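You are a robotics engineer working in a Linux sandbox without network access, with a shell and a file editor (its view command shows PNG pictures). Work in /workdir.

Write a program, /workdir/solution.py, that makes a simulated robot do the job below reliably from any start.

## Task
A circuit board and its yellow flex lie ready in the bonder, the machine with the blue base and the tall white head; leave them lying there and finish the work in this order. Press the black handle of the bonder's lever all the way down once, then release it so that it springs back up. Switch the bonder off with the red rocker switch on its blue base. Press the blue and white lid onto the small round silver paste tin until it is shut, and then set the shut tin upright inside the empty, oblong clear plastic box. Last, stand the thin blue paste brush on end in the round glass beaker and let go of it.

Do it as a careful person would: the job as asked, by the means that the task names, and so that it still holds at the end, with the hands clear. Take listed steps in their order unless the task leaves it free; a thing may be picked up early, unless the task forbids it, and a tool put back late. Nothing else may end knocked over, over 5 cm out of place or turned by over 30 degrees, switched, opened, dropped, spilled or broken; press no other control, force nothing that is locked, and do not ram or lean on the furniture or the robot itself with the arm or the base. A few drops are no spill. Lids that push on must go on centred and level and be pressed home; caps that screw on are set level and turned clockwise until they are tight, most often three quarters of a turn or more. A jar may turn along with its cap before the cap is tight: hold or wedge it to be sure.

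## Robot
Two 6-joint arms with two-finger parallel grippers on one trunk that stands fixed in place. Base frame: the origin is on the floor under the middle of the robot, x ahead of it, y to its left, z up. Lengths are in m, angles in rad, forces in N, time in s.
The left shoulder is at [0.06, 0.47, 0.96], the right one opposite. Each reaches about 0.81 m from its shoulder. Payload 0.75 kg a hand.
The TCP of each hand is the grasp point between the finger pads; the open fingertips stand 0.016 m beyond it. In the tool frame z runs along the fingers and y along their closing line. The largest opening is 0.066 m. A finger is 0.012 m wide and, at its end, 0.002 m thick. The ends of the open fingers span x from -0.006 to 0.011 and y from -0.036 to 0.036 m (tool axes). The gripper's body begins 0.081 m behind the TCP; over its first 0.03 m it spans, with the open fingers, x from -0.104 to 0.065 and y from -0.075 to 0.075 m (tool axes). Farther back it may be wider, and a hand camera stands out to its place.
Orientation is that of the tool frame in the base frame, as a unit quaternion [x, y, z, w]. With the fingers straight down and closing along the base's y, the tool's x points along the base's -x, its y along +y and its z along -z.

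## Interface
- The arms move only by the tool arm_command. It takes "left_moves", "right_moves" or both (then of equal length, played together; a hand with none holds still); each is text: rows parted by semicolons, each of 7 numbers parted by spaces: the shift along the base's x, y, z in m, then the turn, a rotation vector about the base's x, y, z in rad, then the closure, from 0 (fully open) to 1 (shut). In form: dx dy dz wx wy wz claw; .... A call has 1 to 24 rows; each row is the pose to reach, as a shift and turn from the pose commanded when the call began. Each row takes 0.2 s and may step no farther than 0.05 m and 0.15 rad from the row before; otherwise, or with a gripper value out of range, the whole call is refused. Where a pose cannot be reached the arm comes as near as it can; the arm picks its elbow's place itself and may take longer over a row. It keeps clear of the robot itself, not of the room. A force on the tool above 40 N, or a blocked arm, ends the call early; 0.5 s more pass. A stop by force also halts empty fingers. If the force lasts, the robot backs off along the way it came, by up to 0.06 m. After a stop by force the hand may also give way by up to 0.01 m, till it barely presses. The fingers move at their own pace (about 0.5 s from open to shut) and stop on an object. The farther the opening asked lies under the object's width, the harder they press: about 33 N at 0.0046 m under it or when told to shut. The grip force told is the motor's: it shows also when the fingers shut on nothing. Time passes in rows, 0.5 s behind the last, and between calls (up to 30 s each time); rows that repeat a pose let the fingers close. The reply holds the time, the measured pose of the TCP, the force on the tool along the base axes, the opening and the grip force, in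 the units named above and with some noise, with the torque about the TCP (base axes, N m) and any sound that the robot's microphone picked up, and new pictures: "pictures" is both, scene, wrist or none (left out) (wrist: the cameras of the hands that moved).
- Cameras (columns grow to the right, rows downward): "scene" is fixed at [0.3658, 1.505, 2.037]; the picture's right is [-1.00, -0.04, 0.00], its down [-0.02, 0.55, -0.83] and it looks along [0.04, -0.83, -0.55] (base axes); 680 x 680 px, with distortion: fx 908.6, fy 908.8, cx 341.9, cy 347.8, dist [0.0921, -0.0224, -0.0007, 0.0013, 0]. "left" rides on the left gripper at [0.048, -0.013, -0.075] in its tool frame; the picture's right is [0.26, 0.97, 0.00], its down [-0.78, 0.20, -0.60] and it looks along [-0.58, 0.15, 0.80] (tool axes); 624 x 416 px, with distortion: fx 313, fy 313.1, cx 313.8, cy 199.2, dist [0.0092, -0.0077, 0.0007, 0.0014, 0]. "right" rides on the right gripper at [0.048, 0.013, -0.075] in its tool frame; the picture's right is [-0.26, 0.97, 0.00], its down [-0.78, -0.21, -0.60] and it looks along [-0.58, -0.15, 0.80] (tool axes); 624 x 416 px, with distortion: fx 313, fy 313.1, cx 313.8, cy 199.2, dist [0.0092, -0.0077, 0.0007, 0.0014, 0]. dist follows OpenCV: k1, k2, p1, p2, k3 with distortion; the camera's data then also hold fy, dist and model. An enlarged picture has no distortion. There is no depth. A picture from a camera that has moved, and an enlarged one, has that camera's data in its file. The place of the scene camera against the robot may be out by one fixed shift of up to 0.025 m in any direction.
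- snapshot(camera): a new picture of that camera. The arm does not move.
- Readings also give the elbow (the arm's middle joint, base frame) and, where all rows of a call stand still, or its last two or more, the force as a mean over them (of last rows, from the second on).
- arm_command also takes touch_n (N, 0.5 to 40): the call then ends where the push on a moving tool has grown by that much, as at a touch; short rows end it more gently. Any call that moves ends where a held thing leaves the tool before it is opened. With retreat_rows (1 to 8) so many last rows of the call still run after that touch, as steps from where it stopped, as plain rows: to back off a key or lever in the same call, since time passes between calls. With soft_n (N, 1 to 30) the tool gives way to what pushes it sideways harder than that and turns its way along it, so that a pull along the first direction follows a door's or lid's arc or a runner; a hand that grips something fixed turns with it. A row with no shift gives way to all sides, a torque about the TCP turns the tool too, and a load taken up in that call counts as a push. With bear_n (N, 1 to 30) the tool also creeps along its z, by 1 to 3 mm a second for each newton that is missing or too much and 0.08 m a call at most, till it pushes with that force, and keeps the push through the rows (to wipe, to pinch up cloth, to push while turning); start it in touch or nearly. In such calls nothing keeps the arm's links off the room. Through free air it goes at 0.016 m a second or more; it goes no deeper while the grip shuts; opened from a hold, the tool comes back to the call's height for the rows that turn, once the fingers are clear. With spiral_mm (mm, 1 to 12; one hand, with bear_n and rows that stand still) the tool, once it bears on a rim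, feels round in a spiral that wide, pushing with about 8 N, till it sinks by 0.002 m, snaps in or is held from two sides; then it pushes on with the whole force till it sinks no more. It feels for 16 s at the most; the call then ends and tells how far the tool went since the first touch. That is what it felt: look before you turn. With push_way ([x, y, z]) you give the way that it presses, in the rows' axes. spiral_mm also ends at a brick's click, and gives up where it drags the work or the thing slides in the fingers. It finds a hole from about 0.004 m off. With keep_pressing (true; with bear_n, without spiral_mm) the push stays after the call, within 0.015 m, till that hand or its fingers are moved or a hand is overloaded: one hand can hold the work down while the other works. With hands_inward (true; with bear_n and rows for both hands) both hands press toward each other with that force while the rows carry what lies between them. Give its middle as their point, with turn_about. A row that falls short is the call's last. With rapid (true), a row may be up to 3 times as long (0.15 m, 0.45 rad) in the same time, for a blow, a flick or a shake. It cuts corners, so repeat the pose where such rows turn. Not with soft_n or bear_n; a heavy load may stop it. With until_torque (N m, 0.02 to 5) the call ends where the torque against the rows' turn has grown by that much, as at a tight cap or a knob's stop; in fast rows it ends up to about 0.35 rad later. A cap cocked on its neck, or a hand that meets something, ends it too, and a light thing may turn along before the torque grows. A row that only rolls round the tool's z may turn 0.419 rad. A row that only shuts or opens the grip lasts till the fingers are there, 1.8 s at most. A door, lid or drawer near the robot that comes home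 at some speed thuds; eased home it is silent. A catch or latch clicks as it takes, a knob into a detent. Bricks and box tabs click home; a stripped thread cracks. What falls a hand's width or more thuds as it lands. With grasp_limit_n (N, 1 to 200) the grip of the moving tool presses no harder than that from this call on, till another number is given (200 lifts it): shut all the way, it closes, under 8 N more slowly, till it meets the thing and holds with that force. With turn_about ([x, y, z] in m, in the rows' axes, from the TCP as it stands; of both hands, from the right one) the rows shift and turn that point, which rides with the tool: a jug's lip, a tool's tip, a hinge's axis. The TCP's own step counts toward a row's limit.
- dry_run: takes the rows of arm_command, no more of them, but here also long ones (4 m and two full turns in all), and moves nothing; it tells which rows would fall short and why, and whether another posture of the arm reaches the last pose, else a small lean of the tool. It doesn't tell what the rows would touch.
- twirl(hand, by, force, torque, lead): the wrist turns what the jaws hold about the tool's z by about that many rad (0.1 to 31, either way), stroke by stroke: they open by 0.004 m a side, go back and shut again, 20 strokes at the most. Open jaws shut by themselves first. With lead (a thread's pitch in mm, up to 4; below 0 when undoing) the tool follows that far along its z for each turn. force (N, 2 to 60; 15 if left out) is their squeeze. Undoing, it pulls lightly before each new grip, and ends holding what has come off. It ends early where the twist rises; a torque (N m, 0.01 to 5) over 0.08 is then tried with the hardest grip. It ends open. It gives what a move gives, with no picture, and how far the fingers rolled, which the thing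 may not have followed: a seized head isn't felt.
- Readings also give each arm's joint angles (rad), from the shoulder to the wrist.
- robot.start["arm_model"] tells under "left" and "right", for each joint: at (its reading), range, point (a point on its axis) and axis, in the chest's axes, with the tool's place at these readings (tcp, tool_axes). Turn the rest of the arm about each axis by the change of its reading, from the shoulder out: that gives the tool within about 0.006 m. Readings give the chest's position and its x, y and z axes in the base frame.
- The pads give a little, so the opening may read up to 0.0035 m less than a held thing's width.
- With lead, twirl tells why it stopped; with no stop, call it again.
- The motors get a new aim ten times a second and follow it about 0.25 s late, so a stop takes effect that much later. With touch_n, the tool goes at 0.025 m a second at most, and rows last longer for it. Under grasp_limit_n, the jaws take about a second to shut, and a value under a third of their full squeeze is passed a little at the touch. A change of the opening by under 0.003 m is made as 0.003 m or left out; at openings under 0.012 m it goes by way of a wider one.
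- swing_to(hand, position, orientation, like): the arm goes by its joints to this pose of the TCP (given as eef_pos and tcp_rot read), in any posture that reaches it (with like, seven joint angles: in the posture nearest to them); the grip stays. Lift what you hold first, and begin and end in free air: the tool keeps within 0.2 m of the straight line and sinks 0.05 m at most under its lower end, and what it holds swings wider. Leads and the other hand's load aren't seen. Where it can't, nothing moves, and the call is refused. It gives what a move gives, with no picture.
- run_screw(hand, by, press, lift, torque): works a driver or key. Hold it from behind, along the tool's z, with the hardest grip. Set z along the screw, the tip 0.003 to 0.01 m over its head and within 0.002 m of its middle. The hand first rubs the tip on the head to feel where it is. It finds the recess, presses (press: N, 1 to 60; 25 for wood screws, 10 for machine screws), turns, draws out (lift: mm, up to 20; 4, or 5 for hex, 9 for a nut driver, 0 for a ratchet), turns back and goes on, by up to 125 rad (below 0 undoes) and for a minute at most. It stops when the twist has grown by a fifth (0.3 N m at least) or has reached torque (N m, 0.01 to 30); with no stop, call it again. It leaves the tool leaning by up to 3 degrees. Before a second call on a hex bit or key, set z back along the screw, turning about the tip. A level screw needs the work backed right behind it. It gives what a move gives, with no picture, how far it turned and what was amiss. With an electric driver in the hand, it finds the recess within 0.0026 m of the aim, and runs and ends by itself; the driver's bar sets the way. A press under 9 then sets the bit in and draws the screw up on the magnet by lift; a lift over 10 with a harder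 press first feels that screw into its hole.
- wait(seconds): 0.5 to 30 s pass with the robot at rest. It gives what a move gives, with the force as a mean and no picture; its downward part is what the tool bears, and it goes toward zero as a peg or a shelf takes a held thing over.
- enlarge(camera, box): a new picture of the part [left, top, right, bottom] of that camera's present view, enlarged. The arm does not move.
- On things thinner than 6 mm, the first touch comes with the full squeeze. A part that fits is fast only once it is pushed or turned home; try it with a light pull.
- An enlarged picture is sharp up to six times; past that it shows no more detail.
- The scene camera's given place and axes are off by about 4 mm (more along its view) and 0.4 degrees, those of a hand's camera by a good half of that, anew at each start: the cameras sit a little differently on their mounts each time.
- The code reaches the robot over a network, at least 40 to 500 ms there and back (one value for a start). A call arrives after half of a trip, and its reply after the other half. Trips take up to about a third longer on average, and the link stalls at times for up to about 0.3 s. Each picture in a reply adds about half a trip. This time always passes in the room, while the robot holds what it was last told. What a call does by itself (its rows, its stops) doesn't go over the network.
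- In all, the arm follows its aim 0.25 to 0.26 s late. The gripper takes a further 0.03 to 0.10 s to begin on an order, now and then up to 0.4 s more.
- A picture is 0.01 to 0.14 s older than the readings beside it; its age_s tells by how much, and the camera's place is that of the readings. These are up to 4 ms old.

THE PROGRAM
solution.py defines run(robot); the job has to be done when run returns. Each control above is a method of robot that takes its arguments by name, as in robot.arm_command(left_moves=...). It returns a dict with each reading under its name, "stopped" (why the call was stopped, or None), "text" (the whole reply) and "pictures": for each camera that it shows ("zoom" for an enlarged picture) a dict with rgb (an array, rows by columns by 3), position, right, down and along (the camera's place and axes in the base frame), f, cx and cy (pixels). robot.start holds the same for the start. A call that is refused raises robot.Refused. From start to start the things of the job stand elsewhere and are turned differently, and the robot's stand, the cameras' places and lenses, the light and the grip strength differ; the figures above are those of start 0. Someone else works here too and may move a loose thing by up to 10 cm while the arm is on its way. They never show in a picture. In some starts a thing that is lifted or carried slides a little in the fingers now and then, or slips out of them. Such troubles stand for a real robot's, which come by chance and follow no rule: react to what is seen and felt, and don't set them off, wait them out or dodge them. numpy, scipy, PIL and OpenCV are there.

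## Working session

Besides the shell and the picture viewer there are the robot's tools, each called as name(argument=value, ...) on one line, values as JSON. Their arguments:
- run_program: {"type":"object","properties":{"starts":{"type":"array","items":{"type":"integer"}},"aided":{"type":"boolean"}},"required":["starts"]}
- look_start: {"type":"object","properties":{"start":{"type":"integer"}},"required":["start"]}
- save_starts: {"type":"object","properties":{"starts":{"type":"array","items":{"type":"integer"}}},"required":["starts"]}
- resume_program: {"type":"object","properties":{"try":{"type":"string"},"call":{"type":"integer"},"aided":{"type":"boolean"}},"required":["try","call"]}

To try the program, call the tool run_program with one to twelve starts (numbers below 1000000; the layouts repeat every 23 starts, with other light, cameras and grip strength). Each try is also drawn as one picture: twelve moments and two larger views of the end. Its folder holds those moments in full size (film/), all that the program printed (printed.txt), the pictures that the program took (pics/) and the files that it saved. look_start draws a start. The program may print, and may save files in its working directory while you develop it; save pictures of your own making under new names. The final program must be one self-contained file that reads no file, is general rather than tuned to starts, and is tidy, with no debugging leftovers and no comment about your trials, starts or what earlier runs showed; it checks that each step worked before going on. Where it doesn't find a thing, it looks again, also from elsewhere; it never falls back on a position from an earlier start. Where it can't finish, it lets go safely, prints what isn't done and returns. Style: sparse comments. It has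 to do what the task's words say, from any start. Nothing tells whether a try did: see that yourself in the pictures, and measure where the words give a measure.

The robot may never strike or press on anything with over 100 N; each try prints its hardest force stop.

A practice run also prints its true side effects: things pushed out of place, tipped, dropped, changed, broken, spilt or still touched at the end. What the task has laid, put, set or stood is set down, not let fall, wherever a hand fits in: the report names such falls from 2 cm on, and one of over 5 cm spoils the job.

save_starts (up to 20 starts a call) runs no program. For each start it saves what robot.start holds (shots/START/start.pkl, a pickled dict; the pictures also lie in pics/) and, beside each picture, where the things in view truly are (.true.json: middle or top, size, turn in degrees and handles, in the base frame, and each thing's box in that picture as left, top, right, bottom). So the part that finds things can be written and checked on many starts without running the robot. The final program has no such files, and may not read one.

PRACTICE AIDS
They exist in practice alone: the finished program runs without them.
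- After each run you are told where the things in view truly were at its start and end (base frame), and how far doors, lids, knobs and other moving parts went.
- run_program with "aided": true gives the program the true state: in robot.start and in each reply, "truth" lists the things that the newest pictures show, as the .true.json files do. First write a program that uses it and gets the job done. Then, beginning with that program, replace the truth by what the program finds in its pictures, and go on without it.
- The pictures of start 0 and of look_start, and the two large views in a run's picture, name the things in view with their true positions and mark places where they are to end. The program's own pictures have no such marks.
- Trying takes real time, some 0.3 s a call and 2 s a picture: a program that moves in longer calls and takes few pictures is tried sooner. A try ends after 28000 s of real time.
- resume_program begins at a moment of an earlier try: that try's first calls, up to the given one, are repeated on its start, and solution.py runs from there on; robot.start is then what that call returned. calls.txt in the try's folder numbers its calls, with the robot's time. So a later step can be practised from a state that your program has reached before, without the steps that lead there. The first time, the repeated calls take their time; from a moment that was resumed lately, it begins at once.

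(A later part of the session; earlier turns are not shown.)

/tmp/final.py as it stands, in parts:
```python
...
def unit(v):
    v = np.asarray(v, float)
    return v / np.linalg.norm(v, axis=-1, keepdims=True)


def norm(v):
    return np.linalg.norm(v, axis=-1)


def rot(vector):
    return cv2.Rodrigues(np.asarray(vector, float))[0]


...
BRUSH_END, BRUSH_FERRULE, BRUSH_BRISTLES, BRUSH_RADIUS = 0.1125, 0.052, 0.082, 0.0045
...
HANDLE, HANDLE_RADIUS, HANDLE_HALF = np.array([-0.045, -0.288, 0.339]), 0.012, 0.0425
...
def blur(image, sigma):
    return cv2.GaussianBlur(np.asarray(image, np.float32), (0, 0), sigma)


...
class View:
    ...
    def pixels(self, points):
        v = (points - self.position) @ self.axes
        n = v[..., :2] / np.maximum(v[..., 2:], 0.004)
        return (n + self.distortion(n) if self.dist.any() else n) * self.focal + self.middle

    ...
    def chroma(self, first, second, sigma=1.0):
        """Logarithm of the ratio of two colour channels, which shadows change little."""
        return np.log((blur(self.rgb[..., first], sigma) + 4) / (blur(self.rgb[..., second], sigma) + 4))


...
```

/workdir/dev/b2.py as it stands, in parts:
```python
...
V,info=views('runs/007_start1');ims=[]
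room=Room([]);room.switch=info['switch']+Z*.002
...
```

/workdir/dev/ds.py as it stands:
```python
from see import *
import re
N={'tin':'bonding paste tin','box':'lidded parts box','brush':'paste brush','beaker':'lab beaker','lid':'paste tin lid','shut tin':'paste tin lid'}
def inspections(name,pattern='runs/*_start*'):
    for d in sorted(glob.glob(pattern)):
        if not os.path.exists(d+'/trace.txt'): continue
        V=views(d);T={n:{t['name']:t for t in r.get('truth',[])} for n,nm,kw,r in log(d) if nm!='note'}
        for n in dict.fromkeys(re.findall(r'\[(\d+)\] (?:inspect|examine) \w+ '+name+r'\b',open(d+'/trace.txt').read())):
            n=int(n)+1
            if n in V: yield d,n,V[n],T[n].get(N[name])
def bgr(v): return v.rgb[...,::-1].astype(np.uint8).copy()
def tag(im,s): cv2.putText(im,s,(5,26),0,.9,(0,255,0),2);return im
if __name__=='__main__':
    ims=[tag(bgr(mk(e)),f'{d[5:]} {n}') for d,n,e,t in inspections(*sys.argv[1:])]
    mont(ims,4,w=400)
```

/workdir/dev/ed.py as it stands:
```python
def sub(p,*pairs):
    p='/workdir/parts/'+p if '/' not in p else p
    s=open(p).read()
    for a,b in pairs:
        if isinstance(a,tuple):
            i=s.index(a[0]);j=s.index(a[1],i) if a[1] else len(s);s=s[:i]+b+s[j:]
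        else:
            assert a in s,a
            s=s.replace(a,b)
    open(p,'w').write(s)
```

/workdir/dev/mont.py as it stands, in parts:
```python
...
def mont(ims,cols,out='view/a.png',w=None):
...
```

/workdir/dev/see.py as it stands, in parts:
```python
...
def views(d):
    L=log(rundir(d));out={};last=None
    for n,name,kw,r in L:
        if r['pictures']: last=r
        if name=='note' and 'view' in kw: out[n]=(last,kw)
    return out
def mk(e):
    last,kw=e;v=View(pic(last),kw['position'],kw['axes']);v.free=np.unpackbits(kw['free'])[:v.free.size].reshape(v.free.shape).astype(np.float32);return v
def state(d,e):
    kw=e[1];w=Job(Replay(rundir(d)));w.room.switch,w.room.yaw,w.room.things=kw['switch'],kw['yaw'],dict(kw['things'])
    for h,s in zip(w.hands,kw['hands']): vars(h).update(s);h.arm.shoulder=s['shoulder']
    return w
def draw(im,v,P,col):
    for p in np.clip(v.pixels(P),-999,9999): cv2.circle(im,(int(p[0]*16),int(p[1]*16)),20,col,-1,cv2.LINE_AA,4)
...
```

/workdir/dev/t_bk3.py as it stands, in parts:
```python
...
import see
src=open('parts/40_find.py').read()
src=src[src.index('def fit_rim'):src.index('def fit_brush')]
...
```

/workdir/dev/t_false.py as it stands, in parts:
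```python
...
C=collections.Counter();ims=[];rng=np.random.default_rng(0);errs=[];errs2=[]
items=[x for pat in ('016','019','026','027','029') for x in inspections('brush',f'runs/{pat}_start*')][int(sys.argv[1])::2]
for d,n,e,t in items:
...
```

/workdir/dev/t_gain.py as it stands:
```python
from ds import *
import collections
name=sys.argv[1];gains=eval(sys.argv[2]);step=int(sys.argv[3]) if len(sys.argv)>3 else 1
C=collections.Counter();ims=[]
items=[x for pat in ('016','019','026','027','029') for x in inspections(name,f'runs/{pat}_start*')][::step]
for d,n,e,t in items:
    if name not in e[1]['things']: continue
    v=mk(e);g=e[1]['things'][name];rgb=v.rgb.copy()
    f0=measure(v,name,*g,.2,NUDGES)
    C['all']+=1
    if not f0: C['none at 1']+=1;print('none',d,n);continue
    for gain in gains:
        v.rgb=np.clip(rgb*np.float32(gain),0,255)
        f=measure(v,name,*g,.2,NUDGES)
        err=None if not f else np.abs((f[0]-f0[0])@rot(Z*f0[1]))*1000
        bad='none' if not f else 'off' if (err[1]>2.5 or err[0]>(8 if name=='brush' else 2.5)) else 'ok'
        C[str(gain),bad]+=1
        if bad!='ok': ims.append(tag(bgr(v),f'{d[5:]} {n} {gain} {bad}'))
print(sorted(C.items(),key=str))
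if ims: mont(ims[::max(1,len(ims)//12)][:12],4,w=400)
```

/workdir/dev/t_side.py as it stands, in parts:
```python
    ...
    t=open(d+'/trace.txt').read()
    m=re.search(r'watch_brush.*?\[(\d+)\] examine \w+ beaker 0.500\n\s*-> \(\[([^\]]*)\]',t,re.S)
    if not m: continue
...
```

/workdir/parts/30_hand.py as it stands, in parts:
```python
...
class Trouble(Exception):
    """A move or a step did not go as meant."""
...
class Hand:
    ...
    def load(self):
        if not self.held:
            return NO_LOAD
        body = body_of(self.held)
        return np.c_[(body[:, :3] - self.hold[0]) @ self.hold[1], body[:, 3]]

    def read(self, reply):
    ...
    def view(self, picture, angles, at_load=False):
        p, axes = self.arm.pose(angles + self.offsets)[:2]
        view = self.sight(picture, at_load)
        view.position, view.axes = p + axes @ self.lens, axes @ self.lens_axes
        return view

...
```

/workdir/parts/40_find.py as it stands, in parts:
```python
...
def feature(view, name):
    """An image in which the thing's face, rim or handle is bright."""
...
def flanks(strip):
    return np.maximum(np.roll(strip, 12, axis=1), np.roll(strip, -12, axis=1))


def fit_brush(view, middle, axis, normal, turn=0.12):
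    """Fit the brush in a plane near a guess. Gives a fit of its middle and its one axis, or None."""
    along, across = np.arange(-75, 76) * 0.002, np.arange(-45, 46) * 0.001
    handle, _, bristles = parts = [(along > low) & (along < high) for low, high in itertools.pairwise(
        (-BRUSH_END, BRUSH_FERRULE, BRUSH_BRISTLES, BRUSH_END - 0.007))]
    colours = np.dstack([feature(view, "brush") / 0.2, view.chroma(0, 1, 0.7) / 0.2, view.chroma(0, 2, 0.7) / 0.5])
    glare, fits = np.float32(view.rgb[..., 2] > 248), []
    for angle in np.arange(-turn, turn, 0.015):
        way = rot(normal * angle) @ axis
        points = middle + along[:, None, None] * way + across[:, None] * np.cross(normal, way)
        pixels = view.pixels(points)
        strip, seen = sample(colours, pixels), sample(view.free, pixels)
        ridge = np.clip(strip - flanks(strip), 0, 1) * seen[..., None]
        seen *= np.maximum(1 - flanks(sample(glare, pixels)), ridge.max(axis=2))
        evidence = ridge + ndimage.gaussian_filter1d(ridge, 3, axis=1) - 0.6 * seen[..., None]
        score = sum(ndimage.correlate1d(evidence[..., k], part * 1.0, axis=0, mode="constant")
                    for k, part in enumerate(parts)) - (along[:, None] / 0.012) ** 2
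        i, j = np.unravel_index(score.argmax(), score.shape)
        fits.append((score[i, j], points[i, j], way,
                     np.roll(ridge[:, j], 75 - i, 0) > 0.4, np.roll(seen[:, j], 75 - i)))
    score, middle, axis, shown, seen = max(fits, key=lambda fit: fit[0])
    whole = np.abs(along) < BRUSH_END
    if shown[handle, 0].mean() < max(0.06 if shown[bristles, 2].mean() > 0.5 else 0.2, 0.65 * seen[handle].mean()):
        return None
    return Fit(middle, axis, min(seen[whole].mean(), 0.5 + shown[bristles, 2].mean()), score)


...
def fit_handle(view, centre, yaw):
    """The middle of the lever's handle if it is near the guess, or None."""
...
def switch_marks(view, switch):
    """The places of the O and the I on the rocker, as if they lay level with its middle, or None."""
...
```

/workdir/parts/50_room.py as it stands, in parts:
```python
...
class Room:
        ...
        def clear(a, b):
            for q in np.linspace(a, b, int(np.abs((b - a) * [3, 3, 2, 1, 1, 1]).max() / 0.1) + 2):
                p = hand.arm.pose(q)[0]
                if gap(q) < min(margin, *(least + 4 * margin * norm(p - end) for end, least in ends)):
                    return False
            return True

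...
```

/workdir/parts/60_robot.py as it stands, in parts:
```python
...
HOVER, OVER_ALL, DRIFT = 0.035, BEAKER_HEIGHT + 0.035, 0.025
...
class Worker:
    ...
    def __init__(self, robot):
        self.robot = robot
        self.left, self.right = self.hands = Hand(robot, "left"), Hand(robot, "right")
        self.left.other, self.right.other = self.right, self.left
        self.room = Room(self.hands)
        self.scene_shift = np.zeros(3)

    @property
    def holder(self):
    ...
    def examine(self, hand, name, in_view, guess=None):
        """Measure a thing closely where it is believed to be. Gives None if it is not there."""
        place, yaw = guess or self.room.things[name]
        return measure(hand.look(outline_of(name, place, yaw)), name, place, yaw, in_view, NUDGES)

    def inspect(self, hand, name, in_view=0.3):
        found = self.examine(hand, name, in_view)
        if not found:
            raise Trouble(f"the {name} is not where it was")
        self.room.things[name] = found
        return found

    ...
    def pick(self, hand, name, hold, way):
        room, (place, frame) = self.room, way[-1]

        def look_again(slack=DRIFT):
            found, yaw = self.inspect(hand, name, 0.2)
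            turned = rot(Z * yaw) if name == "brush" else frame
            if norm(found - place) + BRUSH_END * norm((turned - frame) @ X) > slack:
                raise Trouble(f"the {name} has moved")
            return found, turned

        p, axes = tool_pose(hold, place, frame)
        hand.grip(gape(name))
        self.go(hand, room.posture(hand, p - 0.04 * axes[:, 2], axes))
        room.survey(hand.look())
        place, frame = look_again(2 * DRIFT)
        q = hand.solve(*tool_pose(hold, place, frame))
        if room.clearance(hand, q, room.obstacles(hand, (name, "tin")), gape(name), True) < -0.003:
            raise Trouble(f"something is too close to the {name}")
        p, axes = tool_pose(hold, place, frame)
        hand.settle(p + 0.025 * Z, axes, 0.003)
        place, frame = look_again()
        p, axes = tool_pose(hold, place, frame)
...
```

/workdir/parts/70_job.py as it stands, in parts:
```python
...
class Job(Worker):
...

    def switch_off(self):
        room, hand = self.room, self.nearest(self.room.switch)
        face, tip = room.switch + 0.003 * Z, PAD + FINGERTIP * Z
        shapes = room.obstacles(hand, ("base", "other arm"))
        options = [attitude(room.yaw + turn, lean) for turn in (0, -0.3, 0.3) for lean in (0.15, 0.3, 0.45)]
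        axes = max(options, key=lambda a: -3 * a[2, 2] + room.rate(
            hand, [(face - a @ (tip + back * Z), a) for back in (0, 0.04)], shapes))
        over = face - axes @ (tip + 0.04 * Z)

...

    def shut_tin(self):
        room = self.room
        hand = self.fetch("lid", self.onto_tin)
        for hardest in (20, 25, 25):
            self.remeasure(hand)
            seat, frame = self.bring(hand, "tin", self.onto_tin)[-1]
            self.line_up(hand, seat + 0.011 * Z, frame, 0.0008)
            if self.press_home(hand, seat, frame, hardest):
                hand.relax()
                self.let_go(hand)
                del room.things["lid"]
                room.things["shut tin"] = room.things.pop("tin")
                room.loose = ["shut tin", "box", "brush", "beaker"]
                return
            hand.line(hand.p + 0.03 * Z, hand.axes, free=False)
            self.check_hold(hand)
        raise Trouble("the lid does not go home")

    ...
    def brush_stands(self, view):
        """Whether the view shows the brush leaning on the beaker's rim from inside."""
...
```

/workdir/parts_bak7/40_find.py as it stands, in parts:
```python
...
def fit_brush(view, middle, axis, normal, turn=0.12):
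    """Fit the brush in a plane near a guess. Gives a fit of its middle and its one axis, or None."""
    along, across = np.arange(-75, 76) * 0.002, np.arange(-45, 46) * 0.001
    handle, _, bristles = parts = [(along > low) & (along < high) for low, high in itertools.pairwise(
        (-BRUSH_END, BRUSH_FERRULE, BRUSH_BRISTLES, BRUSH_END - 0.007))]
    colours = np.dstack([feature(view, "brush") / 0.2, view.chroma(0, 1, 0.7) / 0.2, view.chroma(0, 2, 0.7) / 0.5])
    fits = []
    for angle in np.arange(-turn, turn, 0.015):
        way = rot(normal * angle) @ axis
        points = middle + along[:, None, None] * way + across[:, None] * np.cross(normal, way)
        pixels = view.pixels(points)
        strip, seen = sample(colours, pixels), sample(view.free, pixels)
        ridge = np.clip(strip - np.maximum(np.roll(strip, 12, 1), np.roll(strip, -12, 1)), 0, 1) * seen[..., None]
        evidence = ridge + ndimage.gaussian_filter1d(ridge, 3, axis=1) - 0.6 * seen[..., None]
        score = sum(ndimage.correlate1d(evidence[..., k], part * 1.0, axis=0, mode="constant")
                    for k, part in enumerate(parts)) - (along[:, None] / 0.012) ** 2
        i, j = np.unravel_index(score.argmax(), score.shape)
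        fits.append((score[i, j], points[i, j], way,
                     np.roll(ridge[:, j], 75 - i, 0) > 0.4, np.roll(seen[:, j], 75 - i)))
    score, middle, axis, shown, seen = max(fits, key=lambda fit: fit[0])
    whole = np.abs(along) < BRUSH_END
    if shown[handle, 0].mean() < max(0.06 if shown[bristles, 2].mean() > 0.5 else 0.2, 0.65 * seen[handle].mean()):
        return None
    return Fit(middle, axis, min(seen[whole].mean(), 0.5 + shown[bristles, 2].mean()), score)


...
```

View /workdir/view/a.png

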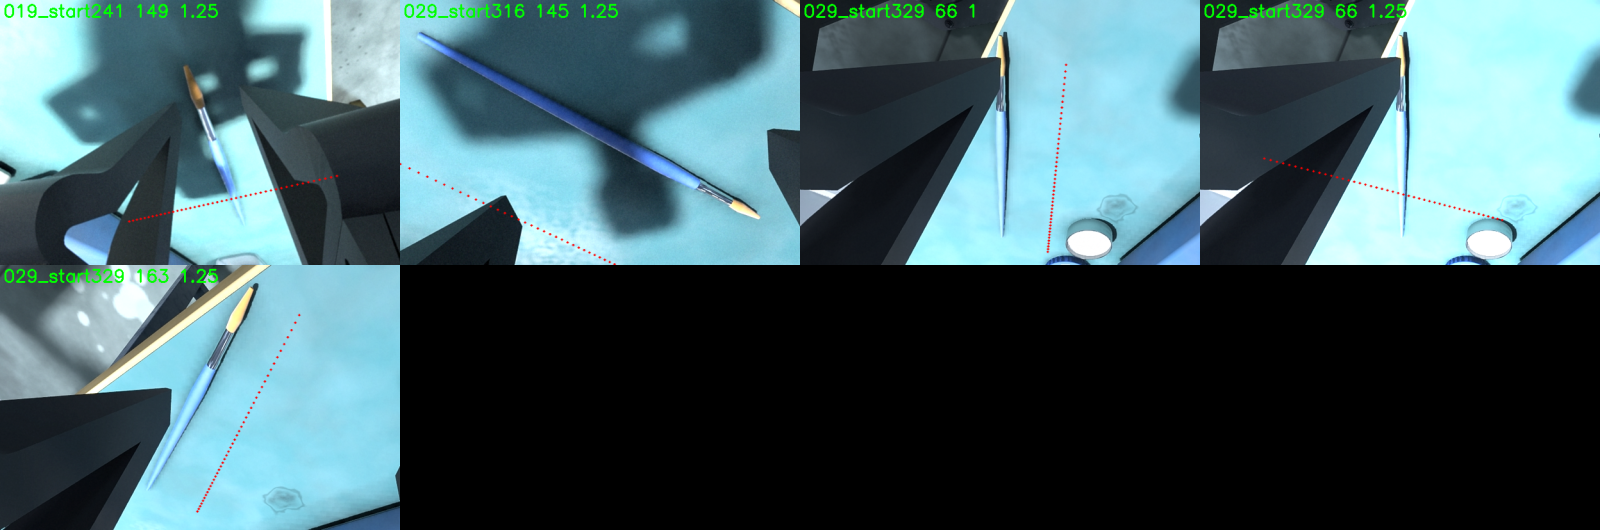

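```bash
cd /workdir && cp parts_bak7/40_find.py parts/ && PYTHONPATH=$PYTHONPATH:dev python3 - <<'E'
from ed import sub
sub('40_find.py',
("""    colours = np.dstack([feature(view, "brush") / 0.2, view.chroma(0, 1, 0.7) / 0.2, view.chroma(0, 2, 0.7) / 0.5])
""","""    colours = np.dstack([feature(view, "brush") / 0.2, view.chroma(0, 1, 0.7) / 0.2, view.chroma(0, 2, 0.7) / 0.5,
                         blur(view.rgb[..., 0], 0.7) / 30, view.rgb[..., 2]])
"""),
("""        ridge = np.clip(strip - np.maximum(np.roll(strip, 12, 1), np.roll(strip, -12, 1)), 0, 1) * seen[..., None]
""","""        flanks = np.maximum(np.roll(strip, 12, 1), np.roll(strip, -12, 1))
        ridge = np.clip(strip - flanks, 0, 1)[..., :4] * seen[..., None]
        # Where glare bleaches the bench too, only its brightness tells the handle.
        bleached = (strip[..., 4] > 248) & (flanks[..., 4] > 240)
        ridge[..., 0] = np.maximum(ridge[..., 0], ridge[..., 3] * bleached)
"""))
E
export OMP_NUM_THREADS=1; (PYTHONPATH=$PYTHONPATH:dev python3 dev/t_false.py 0 > /tmp/a0 & PYTHONPATH=$PYTHONPATH:dev python3 dev/t_false.py 1 > /tmp/a1; wait); cat /tmp/a0 /tmp/a1; cp view/a.png view/b.png; time PYTHONPATH=$PYTHONPATH:dev python3 dev/t_gain.py brush '[1.2,1.45]'
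```

```text
[((1, 'new', False), 169), ((1, 'old', False), 169), ((1.25, 'new', False), 169), ((1.25, 'old', False), 169)]
[[ 0.    0.    0.  ]
 [ 0.    0.    0.  ]
 [ 0.    0.07  0.  ]
 [12.    1.    0.86]]
[[ 0.    0.    0.  ]
 [ 2.    1.    0.86]
 [ 6.01  1.91  0.86]
 [14.    2.03  1.72]]
[((1, 'new', False), 169), ((1, 'old', False), 169), ((1.25, 'new', False), 169), ((1.25, 'old', False), 169)]
[[0.   0.   0.  ]
 [0.   0.   0.  ]
 [0.   0.33 0.  ]
 [0.01 1.   0.86]]
[[  0.     0.     0.  ]
 [  2.     1.     0.86]
 [  9.29   2.     1.99]
 [ 60.5    4.94 180.  ]]
none runs/019_start239 165
none runs/027_start323 167
[('all', 340), ('none at 1', 2), (('1.2', 'none'), 1), (('1.2', 'off'), 3), (('1.2', 'ok'), 334), (('1.45', 'none'), 12), (('1.45', 'off'), 20), (('1.45', 'ok'), 306)]
real	3m23.439s
user	3m22.163s
sys	0m1.236s
```

```bash
cd /workdir && export OMP_NUM_THREADS=1 PYTHONPATH=$PYTHONPATH:dev; sed -i "s/if ims: mont(ims\[::max(1,len(ims)\/\/12)\]\[:12\],4,w=400)/if ims: mont(ims[::max(1,len(ims)\/\/12)][:12],4,w=400);os.replace('view\/a.png','view\/g_%s.png'%name.replace(' ',''))/" dev/t_gain.py; G='[0.6,1.25,(1.12,1,.88),(.88,1,1.12)]'; ( (for n in lid box "shut tin"; do echo $n; python3 dev/t_gain.py "$n" "$G" 2; done > /tmp/a0 2>&1) & (for n in tin beaker; do echo $n; python3 dev/t_gain.py "$n" "$G" 2; done > /tmp/a1 2>&1); wait); cat /tmp/a0 /tmp/a1
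```

```text
lid
[('all', 171), (('(0.88, 1, 1.12)', 'ok'), 171), (('(1.12, 1, 0.88)', 'ok'), 171), (('0.6', 'ok'), 171), (('1.25', 'ok'), 171)]
box
none runs/019_start246 126
[('all', 63), ('none at 1', 1), (('(0.88, 1, 1.12)', 'ok'), 62), (('(1.12, 1, 0.88)', 'none'), 1), (('(1.12, 1, 0.88)', 'ok'), 61), (('0.6', 'ok'), 62), (('1.25', 'none'), 1), (('1.25', 'ok'), 61)]
shut tin
[('all', 203), (('(0.88, 1, 1.12)', 'ok'), 203), (('(1.12, 1, 0.88)', 'ok'), 203), (('0.6', 'ok'), 203), (('1.25', 'ok'), 203)]
tin
none runs/016_start231 83
none runs/026_start306 85
[('all', 69), ('none at 1', 2), (('(0.88, 1, 1.12)', 'ok'), 67), (('(1.12, 1, 0.88)', 'ok'), 67), (('0.6', 'ok'), 67), (('1.25', 'ok'), 67)]
beaker
[('all', 127), (('(0.88, 1, 1.12)', 'ok'), 127), (('(1.12, 1, 0.88)', 'ok'), 127), (('0.6', 'off'), 2), (('0.6', 'ok'), 125), (('1.25', 'off'), 2), (('1.25', 'ok'), 125)]
```

```bash
cd /workdir && export PYTHONPATH=$PYTHONPATH:dev; python3 - <<'E'
from ed import sub
sub('60_robot.py',
("""        self.scene_shift = np.zeros(3)
""","""        self.scene_shift = np.zeros(3)
        self.missed = {}
"""),
("""        room, (place, frame) = self.room, way[-1]

        def look_again(slack=DRIFT):
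            found, yaw = self.inspect(hand, name, 0.2)
""","""        room, (place, frame) = self.room, way[-1]
        # A thing that was found again where a close look had missed it is only hard to see from close by.
        hard_to_see = norm(self.missed.pop(name, np.inf) - place) < 0.015

        def look_again(slack=DRIFT):
            seen = self.examine(hand, name, 0.2)
            if not seen and hard_to_see:
                return place, frame
            if not seen:
                self.missed[name] = way[-1][0]
                raise Trouble(f"the {name} is not seen where it was")
            found, yaw = room.things[name] = seen
"""))
E
sed -n '/def pick/,/def lift/p' parts/60_robot.py; cat dev/resume.py
```

```text
    def pick(self, hand, name, hold, way):
        room, (place, frame) = self.room, way[-1]
        # A thing that was found again where a close look had missed it is only hard to see from close by.
        hard_to_see = norm(self.missed.pop(name, np.inf) - place) < 0.015

        def look_again(slack=DRIFT):
            seen = self.examine(hand, name, 0.2)
            if not seen and hard_to_see:
                return place, frame
            if not seen:
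                self.missed[name] = way[-1][0]
                raise Trouble(f"the {name} is not seen where it was")
            found, yaw = room.things[name] = seen
            turned = rot(Z * yaw) if name == "brush" else frame
            if norm(found - place) + BRUSH_END * norm((turned - frame) @ X) > slack:
                raise Trouble(f"the {name} has moved")
            return found, turned

        p, axes = tool_pose(hold, place, frame)
        hand.grip(gape(name))
        self.go(hand, room.posture(hand, p - 0.04 * axes[:, 2], axes))
        room.survey(hand.look())
        place, frame = look_again(2 * DRIFT)
        q = hand.solve(*tool_pose(hold, place, frame))
        if room.clearance(hand, q, room.obstacles(hand, (name, "tin")), gape(name), True) < -0.003:
            raise Trouble(f"something is too close to the {name}")
        p, axes = tool_pose(hold, place, frame)
        hand.settle(p + 0.025 * Z, axes, 0.003)
        place, frame = look_again()
        p, axes = tool_pose(hold, place, frame)
        if name == "brush":
            hand.settle(p + 0.016 * Z, axes, 0.002)
            hand.touch_down(p, axes)
            room.things[name] = place + Z * (hand.p - p), bearing(frame[:, 0])
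        else:
            hand.settle(p + 0.004 * Z, axes, 0.0015)
            hand.line(tool_pose(hold, *look_again())[0] - 0.001 * Z, axes, free=False)
        place = look_again()[0]
        hand.grip(0.0)
        place = place + hand.axes[:, 1] * ((hand.p - place) @ hand.axes[:, 1])
        hand.held, hand.hold = name, ((hand.p - place) @ frame, frame.T @ hand.axes)
        del room.things[name]
        self.lift(hand, LIFT[name])

    def lift(self, hand, height):
"""python3 dev/resume.py RUNDIR CALL 'setup code' step1 step2 ... : builds a solution.py that goes on from a look of that try."""
from see import *
import base64,zlib
d=rundir(sys.argv[1]);n=int(sys.argv[2]);kw=dict(views(d)[n][1]);kw.pop('free')
st=Replay(d).start
for p in st['pictures'].values(): p['rgb']=np.zeros_like(p['rgb'])
blob=base64.b64encode(zlib.compress(pickle.dumps((st,kw)))).decode()
open('/tmp/res.py','w').write(f'''

def run(robot):
    import base64, zlib, pickle
    st, kw = pickle.loads(zlib.decompress(base64.b64decode("{blob}")))
    robot = Recorder(robot); _rec.append(robot); _trace(); robot.start = st
    job = Job(robot); room = job.room
    room.switch, room.yaw, room.things = kw['switch'], kw['yaw'], dict(kw['things'])
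    for h, s in zip(job.hands, kw['hands']): vars(h).update(s); h.arm.shoulder = s['shoulder']
    if 'shut tin' in (*room.things, job.left.held, job.right.held): room.loose = ["shut tin", "box", "brush", "beaker"]
    {sys.argv[3]}
    for step in {sys.argv[4:]}: print(step, attempt(robot, getattr(job, step), 5, job.recover))
    for hand in job.hands: job.park(hand)
''')
os.system('sh dev/build.sh dev/trace.py /tmp/res.py')
```

```bash
cd /workdir && export PYTHONPATH=$PYTHONPATH:dev; python3 - <<'E'
from ed import sub
sub('60_robot.py',
("""            if not seen and hard_to_see:
                return place, frame
            if not seen:
""","""            if not (seen or hard_to_see):
"""),
("room.things[name] = seen\n","room.things[name] = seen or room.things[name]\n"))
E
python3 dev/resume.py runs/029_start329 159 'ex = job.examine; job.examine = lambda h, n, v, g=None: None if n == "brush" and v == 0.2 else ex(h, n, v, g)' stand_brush
```

```text
(no output)
```

resume_program(try="runs/029_start329", call=159)

```text
start 329: the program ran to its end; ended at 460 s after 88 calls; force stops 0; side effects: none; picture: runs/030_start329/film.png
truly, at the start (base frame, m): bonder lever middle [0.588, 0.215, 1.205], turned to -0.0 degrees (shut 0.0, open 62.0); bonder heater switch middle [0.575, 0.49, 0.906], turned to 9.0 degrees (shut -9.0, open 9.0); bonding paste tin middle [0.495, 0.082, 0.858], turned 9.0 degrees; chip box top [0.411, 0.39, 0.854], turned -20.0 degrees; paste brush middle [0.372, 0.125, 0.855], turned 114.0 degrees; lab beaker middle [0.422, -0.182, 0.897], turned -137.0 degrees; lidded parts box middle [0.411, 0.39, 0.88], turned -20.0 degrees; heat tape roll middle [0.39, 0.66, 0.855], turned -90.0 degrees; test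 button middle [0.606, -0.375, 0.894], slid to -0.0 (shut 0.0, open 0.003); bonder head middle [0.66, 0.3, 1.021], slid to 0.0 (shut 0.0, open 0.043); curled end of the flex middle [0.512, 0.701, 0.851], turned to 1.3 degrees (shut 0.0, open 80.0); clear tape roll middle [0.39, 0.78, 0.856], turned -90.0 degrees; preheater dial middle [0.561, -0.7, 0.884], turned to 0.0 degrees (shut 0.0, open 270.0); middle of the flex middle [0.525, 0.7, 0.85], turned to 0.0 degrees (shut 0.0, open 80.0); job card middle [0.4, -0.78, 0.85], turned -87.0 degrees; driver flex middle [0.642, 0.313, 0.913], turned -90.0 degrees
truly, at the end (base frame, m): bonder lever middle [0.588, 0.215, 1.205], turned to -0.0 degrees (shut 0.0, open 62.0); bonder heater switch middle [0.575, 0.49, 0.906], turned to -9.0 degrees (shut -9.0, open 9.0); chip box top [0.411, 0.39, 0.854], turned -20.0 degrees; paste brush middle [0.423, -0.154, 0.951], turned 79.0 degrees; lab beaker middle [0.422, -0.182, 0.897], turned -137.0 degrees; lidded parts box middle [0.411, 0.39, 0.88], turned -20.0 degrees; paste tin lid middle [0.414, 0.388, 0.869], turned -8.0 degrees; heat tape roll middle [0.39, 0.66, 0.855], turned -90.0 degrees; test button middle [0.606, -0.375, 0.894], slid to -0.0 (shut 0.0, open 0.003); bonder head middle [0.66, 0.3, 1.021], slid to 0.0 (shut 0.0, open 0.043); preheater dial middle [0.561, -0.7, 0.884], turned to 0.0 degrees (shut 0.0, open 270.0); job card middle [0.4, -0.78, 0.85], turned -87.0 degrees; driver flex middle [0.642, 0.313, 0.913], turned -90.0 degrees
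truly, parts that move: bonder lever turns from 0 (shut) to 62 (open) degrees: -0 at the start, -0 to 62 on the way, -0 at the end; bonder heater switch turns from -9 (shut) to 9 (open) degrees: 9 at the start, -9 to 9 on the way, -9 at the end; test button slides from 0 (shut) to 3 (open) mm: -0 at the start, -0 to -0 on the way, -0 at the end; bonder head slides from 0 (shut) to 43 (open) mm: 0 at the start, 0 to 43 on the way, 0 at the end; curled end of the flex turns from 0 (shut) to 80 (open) degrees: 1.3 at the start, 1.3 to 1.3 on the way, 1.3 at the end; preheater dial turns from 0 (shut) to 270 (open) degrees: 0 at the start, 0 to 0 on the way, 0 at the end; middle of the flex turns from 0 (shut) to 80 (open) degrees: 0 at the start, 0 to 0 on the way, 0 at the end; tester power switch turns from -9 (shut) to 9 (open) degrees: -9 at the start, -9 to -9 on the way, -9 at the end
Trouble: the brush is not seen where it was
Trouble: the brush is not seen where it was
stand_brush True
```

```bash
cd /workdir && mv runs/030_start329 resumed/ && cat > dev/t_gain2.py <<'E'
from ds import *
import collections
G=[1,0.6,1.25,(1.12,1,.88),(.88,1,1.12)]
C=collections.Counter();ims=[]
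def test(kind,d,n,v,f,tol):
    vs=v if isinstance(v,list) else [v];rgbs=[x.rgb.copy() for x in vs];ref=None
    for g in G:
        for x,r in zip(vs,rgbs): x.rgb=np.clip(r*np.float32(g),0,255)
        r=f(v)
        if g==1:
            ref=r
            if r is None: C[kind,'none at 1']+=1;return
            C[kind,'all']+=1;continue
        bad='none' if r is None else 'off' if np.abs(np.array(r)-ref).max()>tol else None
        if bad: C[kind,str(g),bad]+=1;ims.append(tag(bgr(vs[-6 if len(vs)>1 else 0]),f'{kind} {d[14:]} {n} {g} {bad}'))
for d in [x for pat in ('019','026','027','029') for x in sorted(glob.glob(f'runs/{pat}_start*'))][int(sys.argv[1])::2]:
    t=open(d+'/trace.txt').read();V=views(d);ns=sorted(V)
    for m in re.findall(r'\[(\d+)\] see_handle',t):
        n=next(k for k in ns if k>int(m));kw=V[n][1]
        test('handle',d,n,mk(V[n]),lambda v:fit_handle(v,kw['switch']+HANDLE@rot(Z*kw['yaw']).T,kw['yaw']),0.004)
    a,b=(int(re.search(r'\[(\d+)\] '+s,t)[1]) for s in ('switch_off','shut_tin'))
    for n in [k for k in ns if a<k<=b]:
        test('marks',d,n,mk(V[n]),lambda v:switch_marks(v,V[n][1]['switch']+0.003*Z),0.002)
    for m in re.findall(r'\[(\d+)\] examine \w+ beaker 0.500',t):
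        n=int(m)+2
        if n not in V: continue
        w=state(d,V[n]);h=w.holder
        if h:
            place,frame=h.held_pose
            def f(v):
                r=fit_brush(v,place+BRUSH_RADIUS*frame[:,2],frame[:,0],frame[:,1],0.5)
                return None if not r else r.place-BRUSH_END*r.axes
            test('watch',d,n,mk(V[n]),f,0.008)
        else: test('stands',d,n,mk(V[n]),lambda v:1.0 if w.brush_stands(v) else None,1)
for k in sorted(C,key=str): print(k,C[k])
if ims: mont(ims[::max(1,len(ims)//12)][:12],4,w=400);os.replace('view/a.png',f'view/g{sys.argv[1]}.png')
E
export OMP_NUM_THREADS=1 PYTHONPATH=$PYTHONPATH:dev; time (python3 dev/t_gain2.py 0 > /tmp/a0 2>&1 & python3 dev/t_gain2.py 1 > /tmp/a1 2>&1; wait); cat /tmp/a0 /tmp/a1
```

```text
('handle', '(0.88, 1, 1.12)', 'none') 1
('handle', '0.6', 'off') 1
('handle', '1.25', 'none') 1
('handle', '1.25', 'off') 3
('handle', 'all') 46
('handle', 'none at 1') 2
('marks', 'all') 48
('stands', '(0.88, 1, 1.12)', 'none') 1
('stands', '1.25', 'none') 1
('stands', 'all') 20
('stands', 'none at 1') 4
('watch', '(0.88, 1, 1.12)', 'off') 4
('watch', 'all') 46
('handle', '(1.12, 1, 0.88)', 'off') 2
('handle', '0.6', 'off') 1
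('handle', '1.25', 'off') 1
('handle', 'all') 47
('handle', 'none at 1') 1
('marks', 'all') 48
('stands', '(0.88, 1, 1.12)', 'none') 1
('stands', '(1.12, 1, 0.88)', 'none') 1
('stands', '1.25', 'none') 1
('stands', 'all') 22
('stands', 'none at 1') 1
('watch', '(0.88, 1, 1.12)', 'off') 1
('watch', '(1.12, 1, 0.88)', 'off') 2
('watch', '0.6', 'off') 1
('watch', '1.25', 'off') 3
('watch', 'all') 46
real	2m20.379s
user	4m32.611s
sys	0m4.109s
```

View /workdir/view/g0.png

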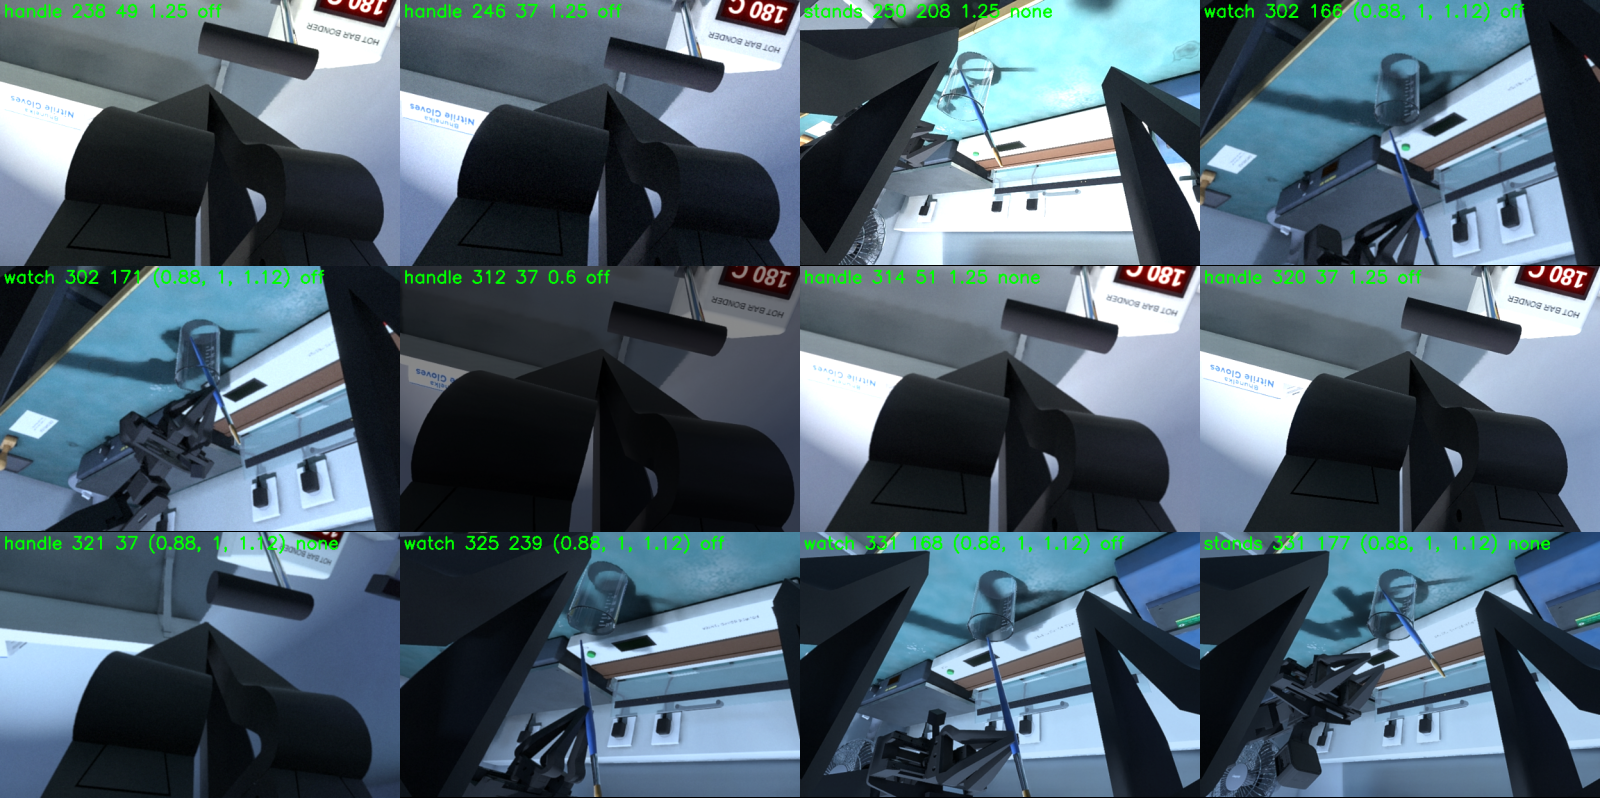

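```bash
cd /workdir && cat > dev/t_handle.py <<'E'
from ds import *
import see
conf=[]
fo=see.fit_outline
def spy(*a,**k):
    r=fo(*a,**k);conf.append(r+(a[2](r[0])[0],));return r
see.fit_outline=spy
rows=[];ims=[]
for d in [x for pat in ('016','019','026','027','029') for x in sorted(glob.glob(f'runs/{pat}_start*'))]:
    t=open(d+'/trace.txt').read();V=views(d);ns=sorted(V)
    for m in re.findall(r'\[(\d+)\] see_handle',t):
        n=next(k for k in ns if k>int(m));kw=V[n][1];v=mk(V[n]);c=kw['switch']+HANDLE@rot(Z*kw['yaw']).T
        conf.clear();x=fit_handle(v,c,kw['yaw']);b=max(conf,key=lambda r:r[1])
        rows.append(np.r_[b[1],(b[0]-c)*1000])
        im=bgr(v);draw(im,v,b[3][::2],(0,0,255));draw(im,v,(b[3]-b[0]+c)[::3],(0,255,0));u=v.pixels(c).astype(int)
        im=cv2.copyMakeBorder(im,200,200,200,200,0)[u[1]+110:u[1]+290,u[0]+60:u[0]+340].copy()
        ims.append((b[1],tag(im,f'{d[14:]} {n} {b[1]:.2f}')))
R=np.array(rows);print(np.percentile(R,[0,5,25,50,75,95,100],axis=0))
mont([i for _,i in sorted(ims,key=lambda x:x[0])[:12]],4,w=400)
E
PYTHONPATH=$PYTHONPATH:dev python3 dev/t_handle.py
```

```text
[[  0.52  -8.22 -14.69  -0.99]
 [  0.61  -6.09  -5.97   0.05]
 [  0.64  -3.7   -3.15   1.39]
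 [  0.86  -1.66  -1.47   2.53]
 [  0.88   3.25   0.25   3.23]
 [  0.9    6.85   3.23   4.48]
 [  0.91   8.02   4.16   5.37]]
```

View /workdir/view/a.png

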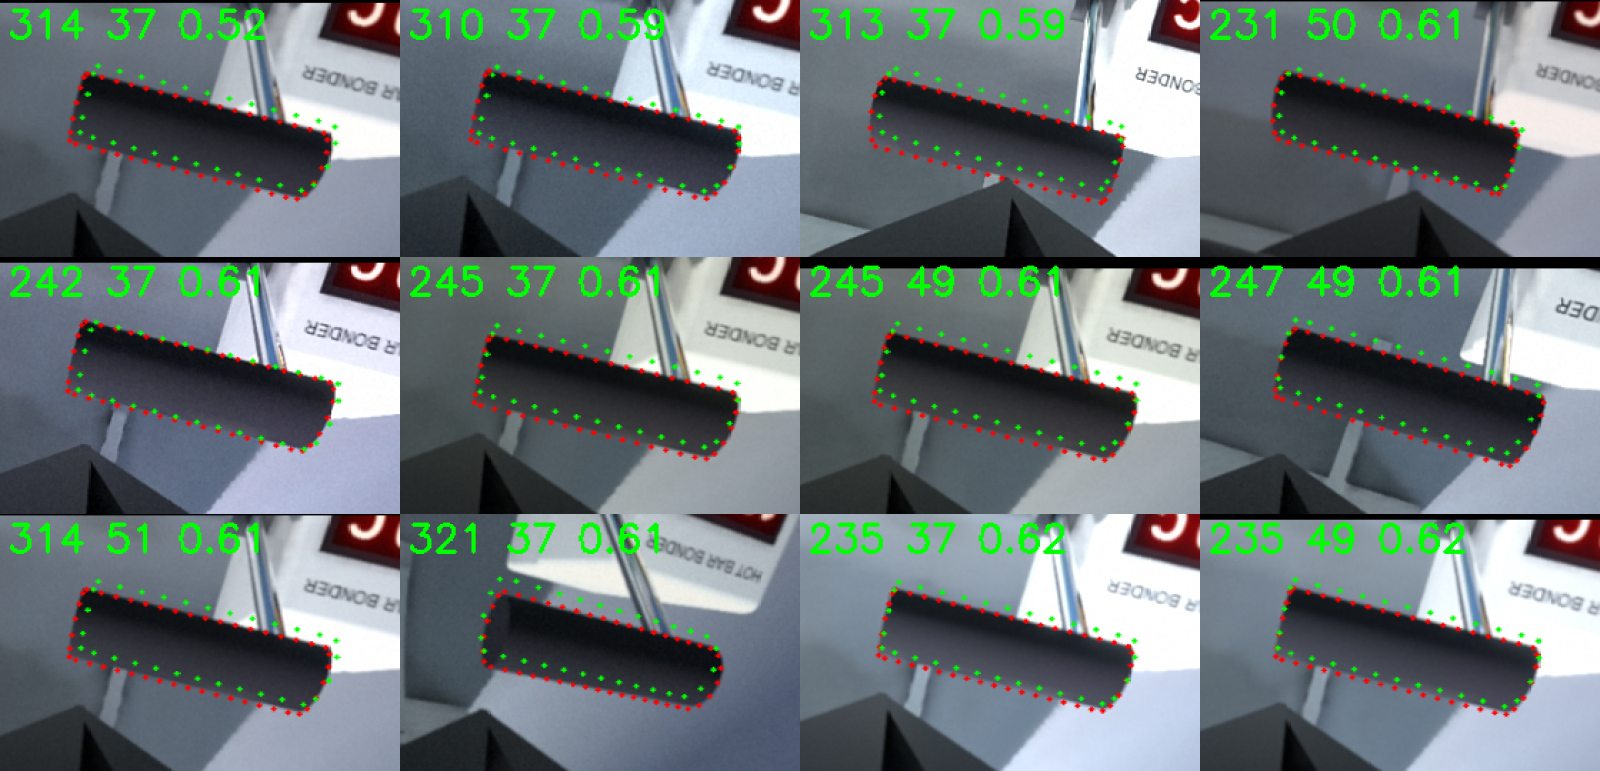

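```bash
cd /workdir && cat > dev/t_handle2.py <<'E'
from ds import *
import see
conf=[]
fo=see.fit_outline
def spy(*a,**k):
    r=fo(*a,**k);conf.append(r);return r
see.fit_outline=spy
items=[]
for d in [x for pat in ('016','019','026','027','029') for x in sorted(glob.glob(f'runs/{pat}_start*'))]:
    t=open(d+'/trace.txt').read();V=views(d);ns=sorted(V)
    for m in re.findall(r'\[(\d+)\] see_handle',t):
        n=next(k for k in ns if k>int(m));kw=V[n][1];items.append((mk(V[n]),kw['switch']+HANDLE@rot(Z*kw['yaw']).T,kw['yaw']))
for r,h in ((.012,.0425),(.0115,.0425),(.011,.0425),(.0105,.0425),(.012,.045),(.011,.04)):
    see.HANDLE_RADIUS,see.HANDLE_HALF=r,h;rows=[]
    for v,c,y in items:
        fit_handle(v,c,y);b=conf[-1];rows.append([b[1],(b[0]-c)@unit(c-v.position)*1000,*(b[0]-c)*1000])
    R=np.array(rows);print(r,h,'conf',np.percentile(R[:,0],[0,5,25,50]),'depth',np.percentile(R[:,1],[0,50,100]),'mean',R[:,2:].mean(0),'sd',R[:,2:].std(0))
E
PYTHONPATH=$PYTHONPATH:dev python3 dev/t_handle2.py; python3 - <<'E'
import json,glob
for t in json.load(open(glob.glob('/workdir/shots/0/**/*scene*.true.json',recursive=True)[0])):
    if 'lever' in str(t) or 'heater switch' in str(t): print(t)
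E
```

```text
0.012 0.0425 conf [0.52 0.61 0.64 0.86] depth [-10.01  -1.83   8.66] mean [-0.38 -1.63  2.39] sd [4.35 3.06 1.37]
0.0115 0.0425 conf [0.6  0.9  0.96 0.99] depth [-14.41  -4.7    1.65] mean [-4.03 -2.53  2.3 ] sd [2.67 3.   1.34]
0.011 0.0425 conf [0.62 0.69 0.79 0.87] depth [-18.32  -7.35  -0.45] mean [-6.84 -3.26  2.2 ] sd [2.93 2.85 1.32]
0.0105 0.0425 conf [0.54 0.59 0.61 0.62] depth [-25.07  -8.45  -0.84] mean [-9.83 -4.11  1.81] sd [5.14 3.34 1.31]
0.012 0.045 conf [0.61 0.82 0.94 0.99] depth [-4.18  4.71 11.55] mean [ 4.87 -0.1   1.79] sd [2.76 2.73 1.52]
0.011 0.04 conf [0.58 0.88 0.92 0.97] depth [-22.66 -14.24  -6.59] mean [-12.73  -4.85   2.78] sd [3.01 3.82 1.54]
```

```bash
cd /workdir && sed -i 's/for r,h in (.*):/for r,h in ((.0118,.0437),(.0118,.044),(.0117,.044),(.0119,.044)):/' dev/t_handle2.py && PYTHONPATH=$PYTHONPATH:dev python3 dev/t_handle2.py; grep -n "HANDLE_HALF\|HANDLE_RADIUS" parts/*
```

```text
0.0118 0.0437 conf [0.6  0.84 0.95 0.99] depth [-9.76  0.12  6.66] mean [ 0.49 -1.47  2.05] sd [2.63 2.99 1.38]
0.0118 0.044 conf [0.61 0.86 0.95 0.99] depth [-8.78  0.97  7.59] mean [ 1.33 -1.19  2.  ] sd [2.63 3.05 1.4 ]
0.0117 0.044 conf [0.61 0.85 0.94 0.99] depth [-8.94  0.46  7.07] mean [ 0.89 -1.23  2.  ] sd [2.63 2.7  1.38]
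0.0119 0.044 conf [0.6  0.85 0.96 0.99] depth [-8.56  1.43  8.06] mean [ 1.76 -1.07  1.99] sd [2.67 3.08 1.42]
parts/05_sizes.py:13:HANDLE, HANDLE_RADIUS, HANDLE_HALF = np.array([-0.045, -0.288, 0.339]), 0.012, 0.0425
parts/40_find.py:214:    ring = circle(HANDLE_RADIUS, 24) @ rot(X * np.pi / 2)
parts/40_find.py:215:    ends = np.vstack([ring + HANDLE_HALF * Y, ring - HANDLE_HALF * Y]) @ rot(Z * yaw).T
parts/50_room.py:67:            "handle": [rod(self.on_bonder(HANDLE - 0.04 * Y), self.on_bonder(knob), HANDLE_RADIUS + 0.002)],
parts/70_job.py:36:            top = handle - lever + rot(-sideways * angle) @ lever + HANDLE_RADIUS * Z
```

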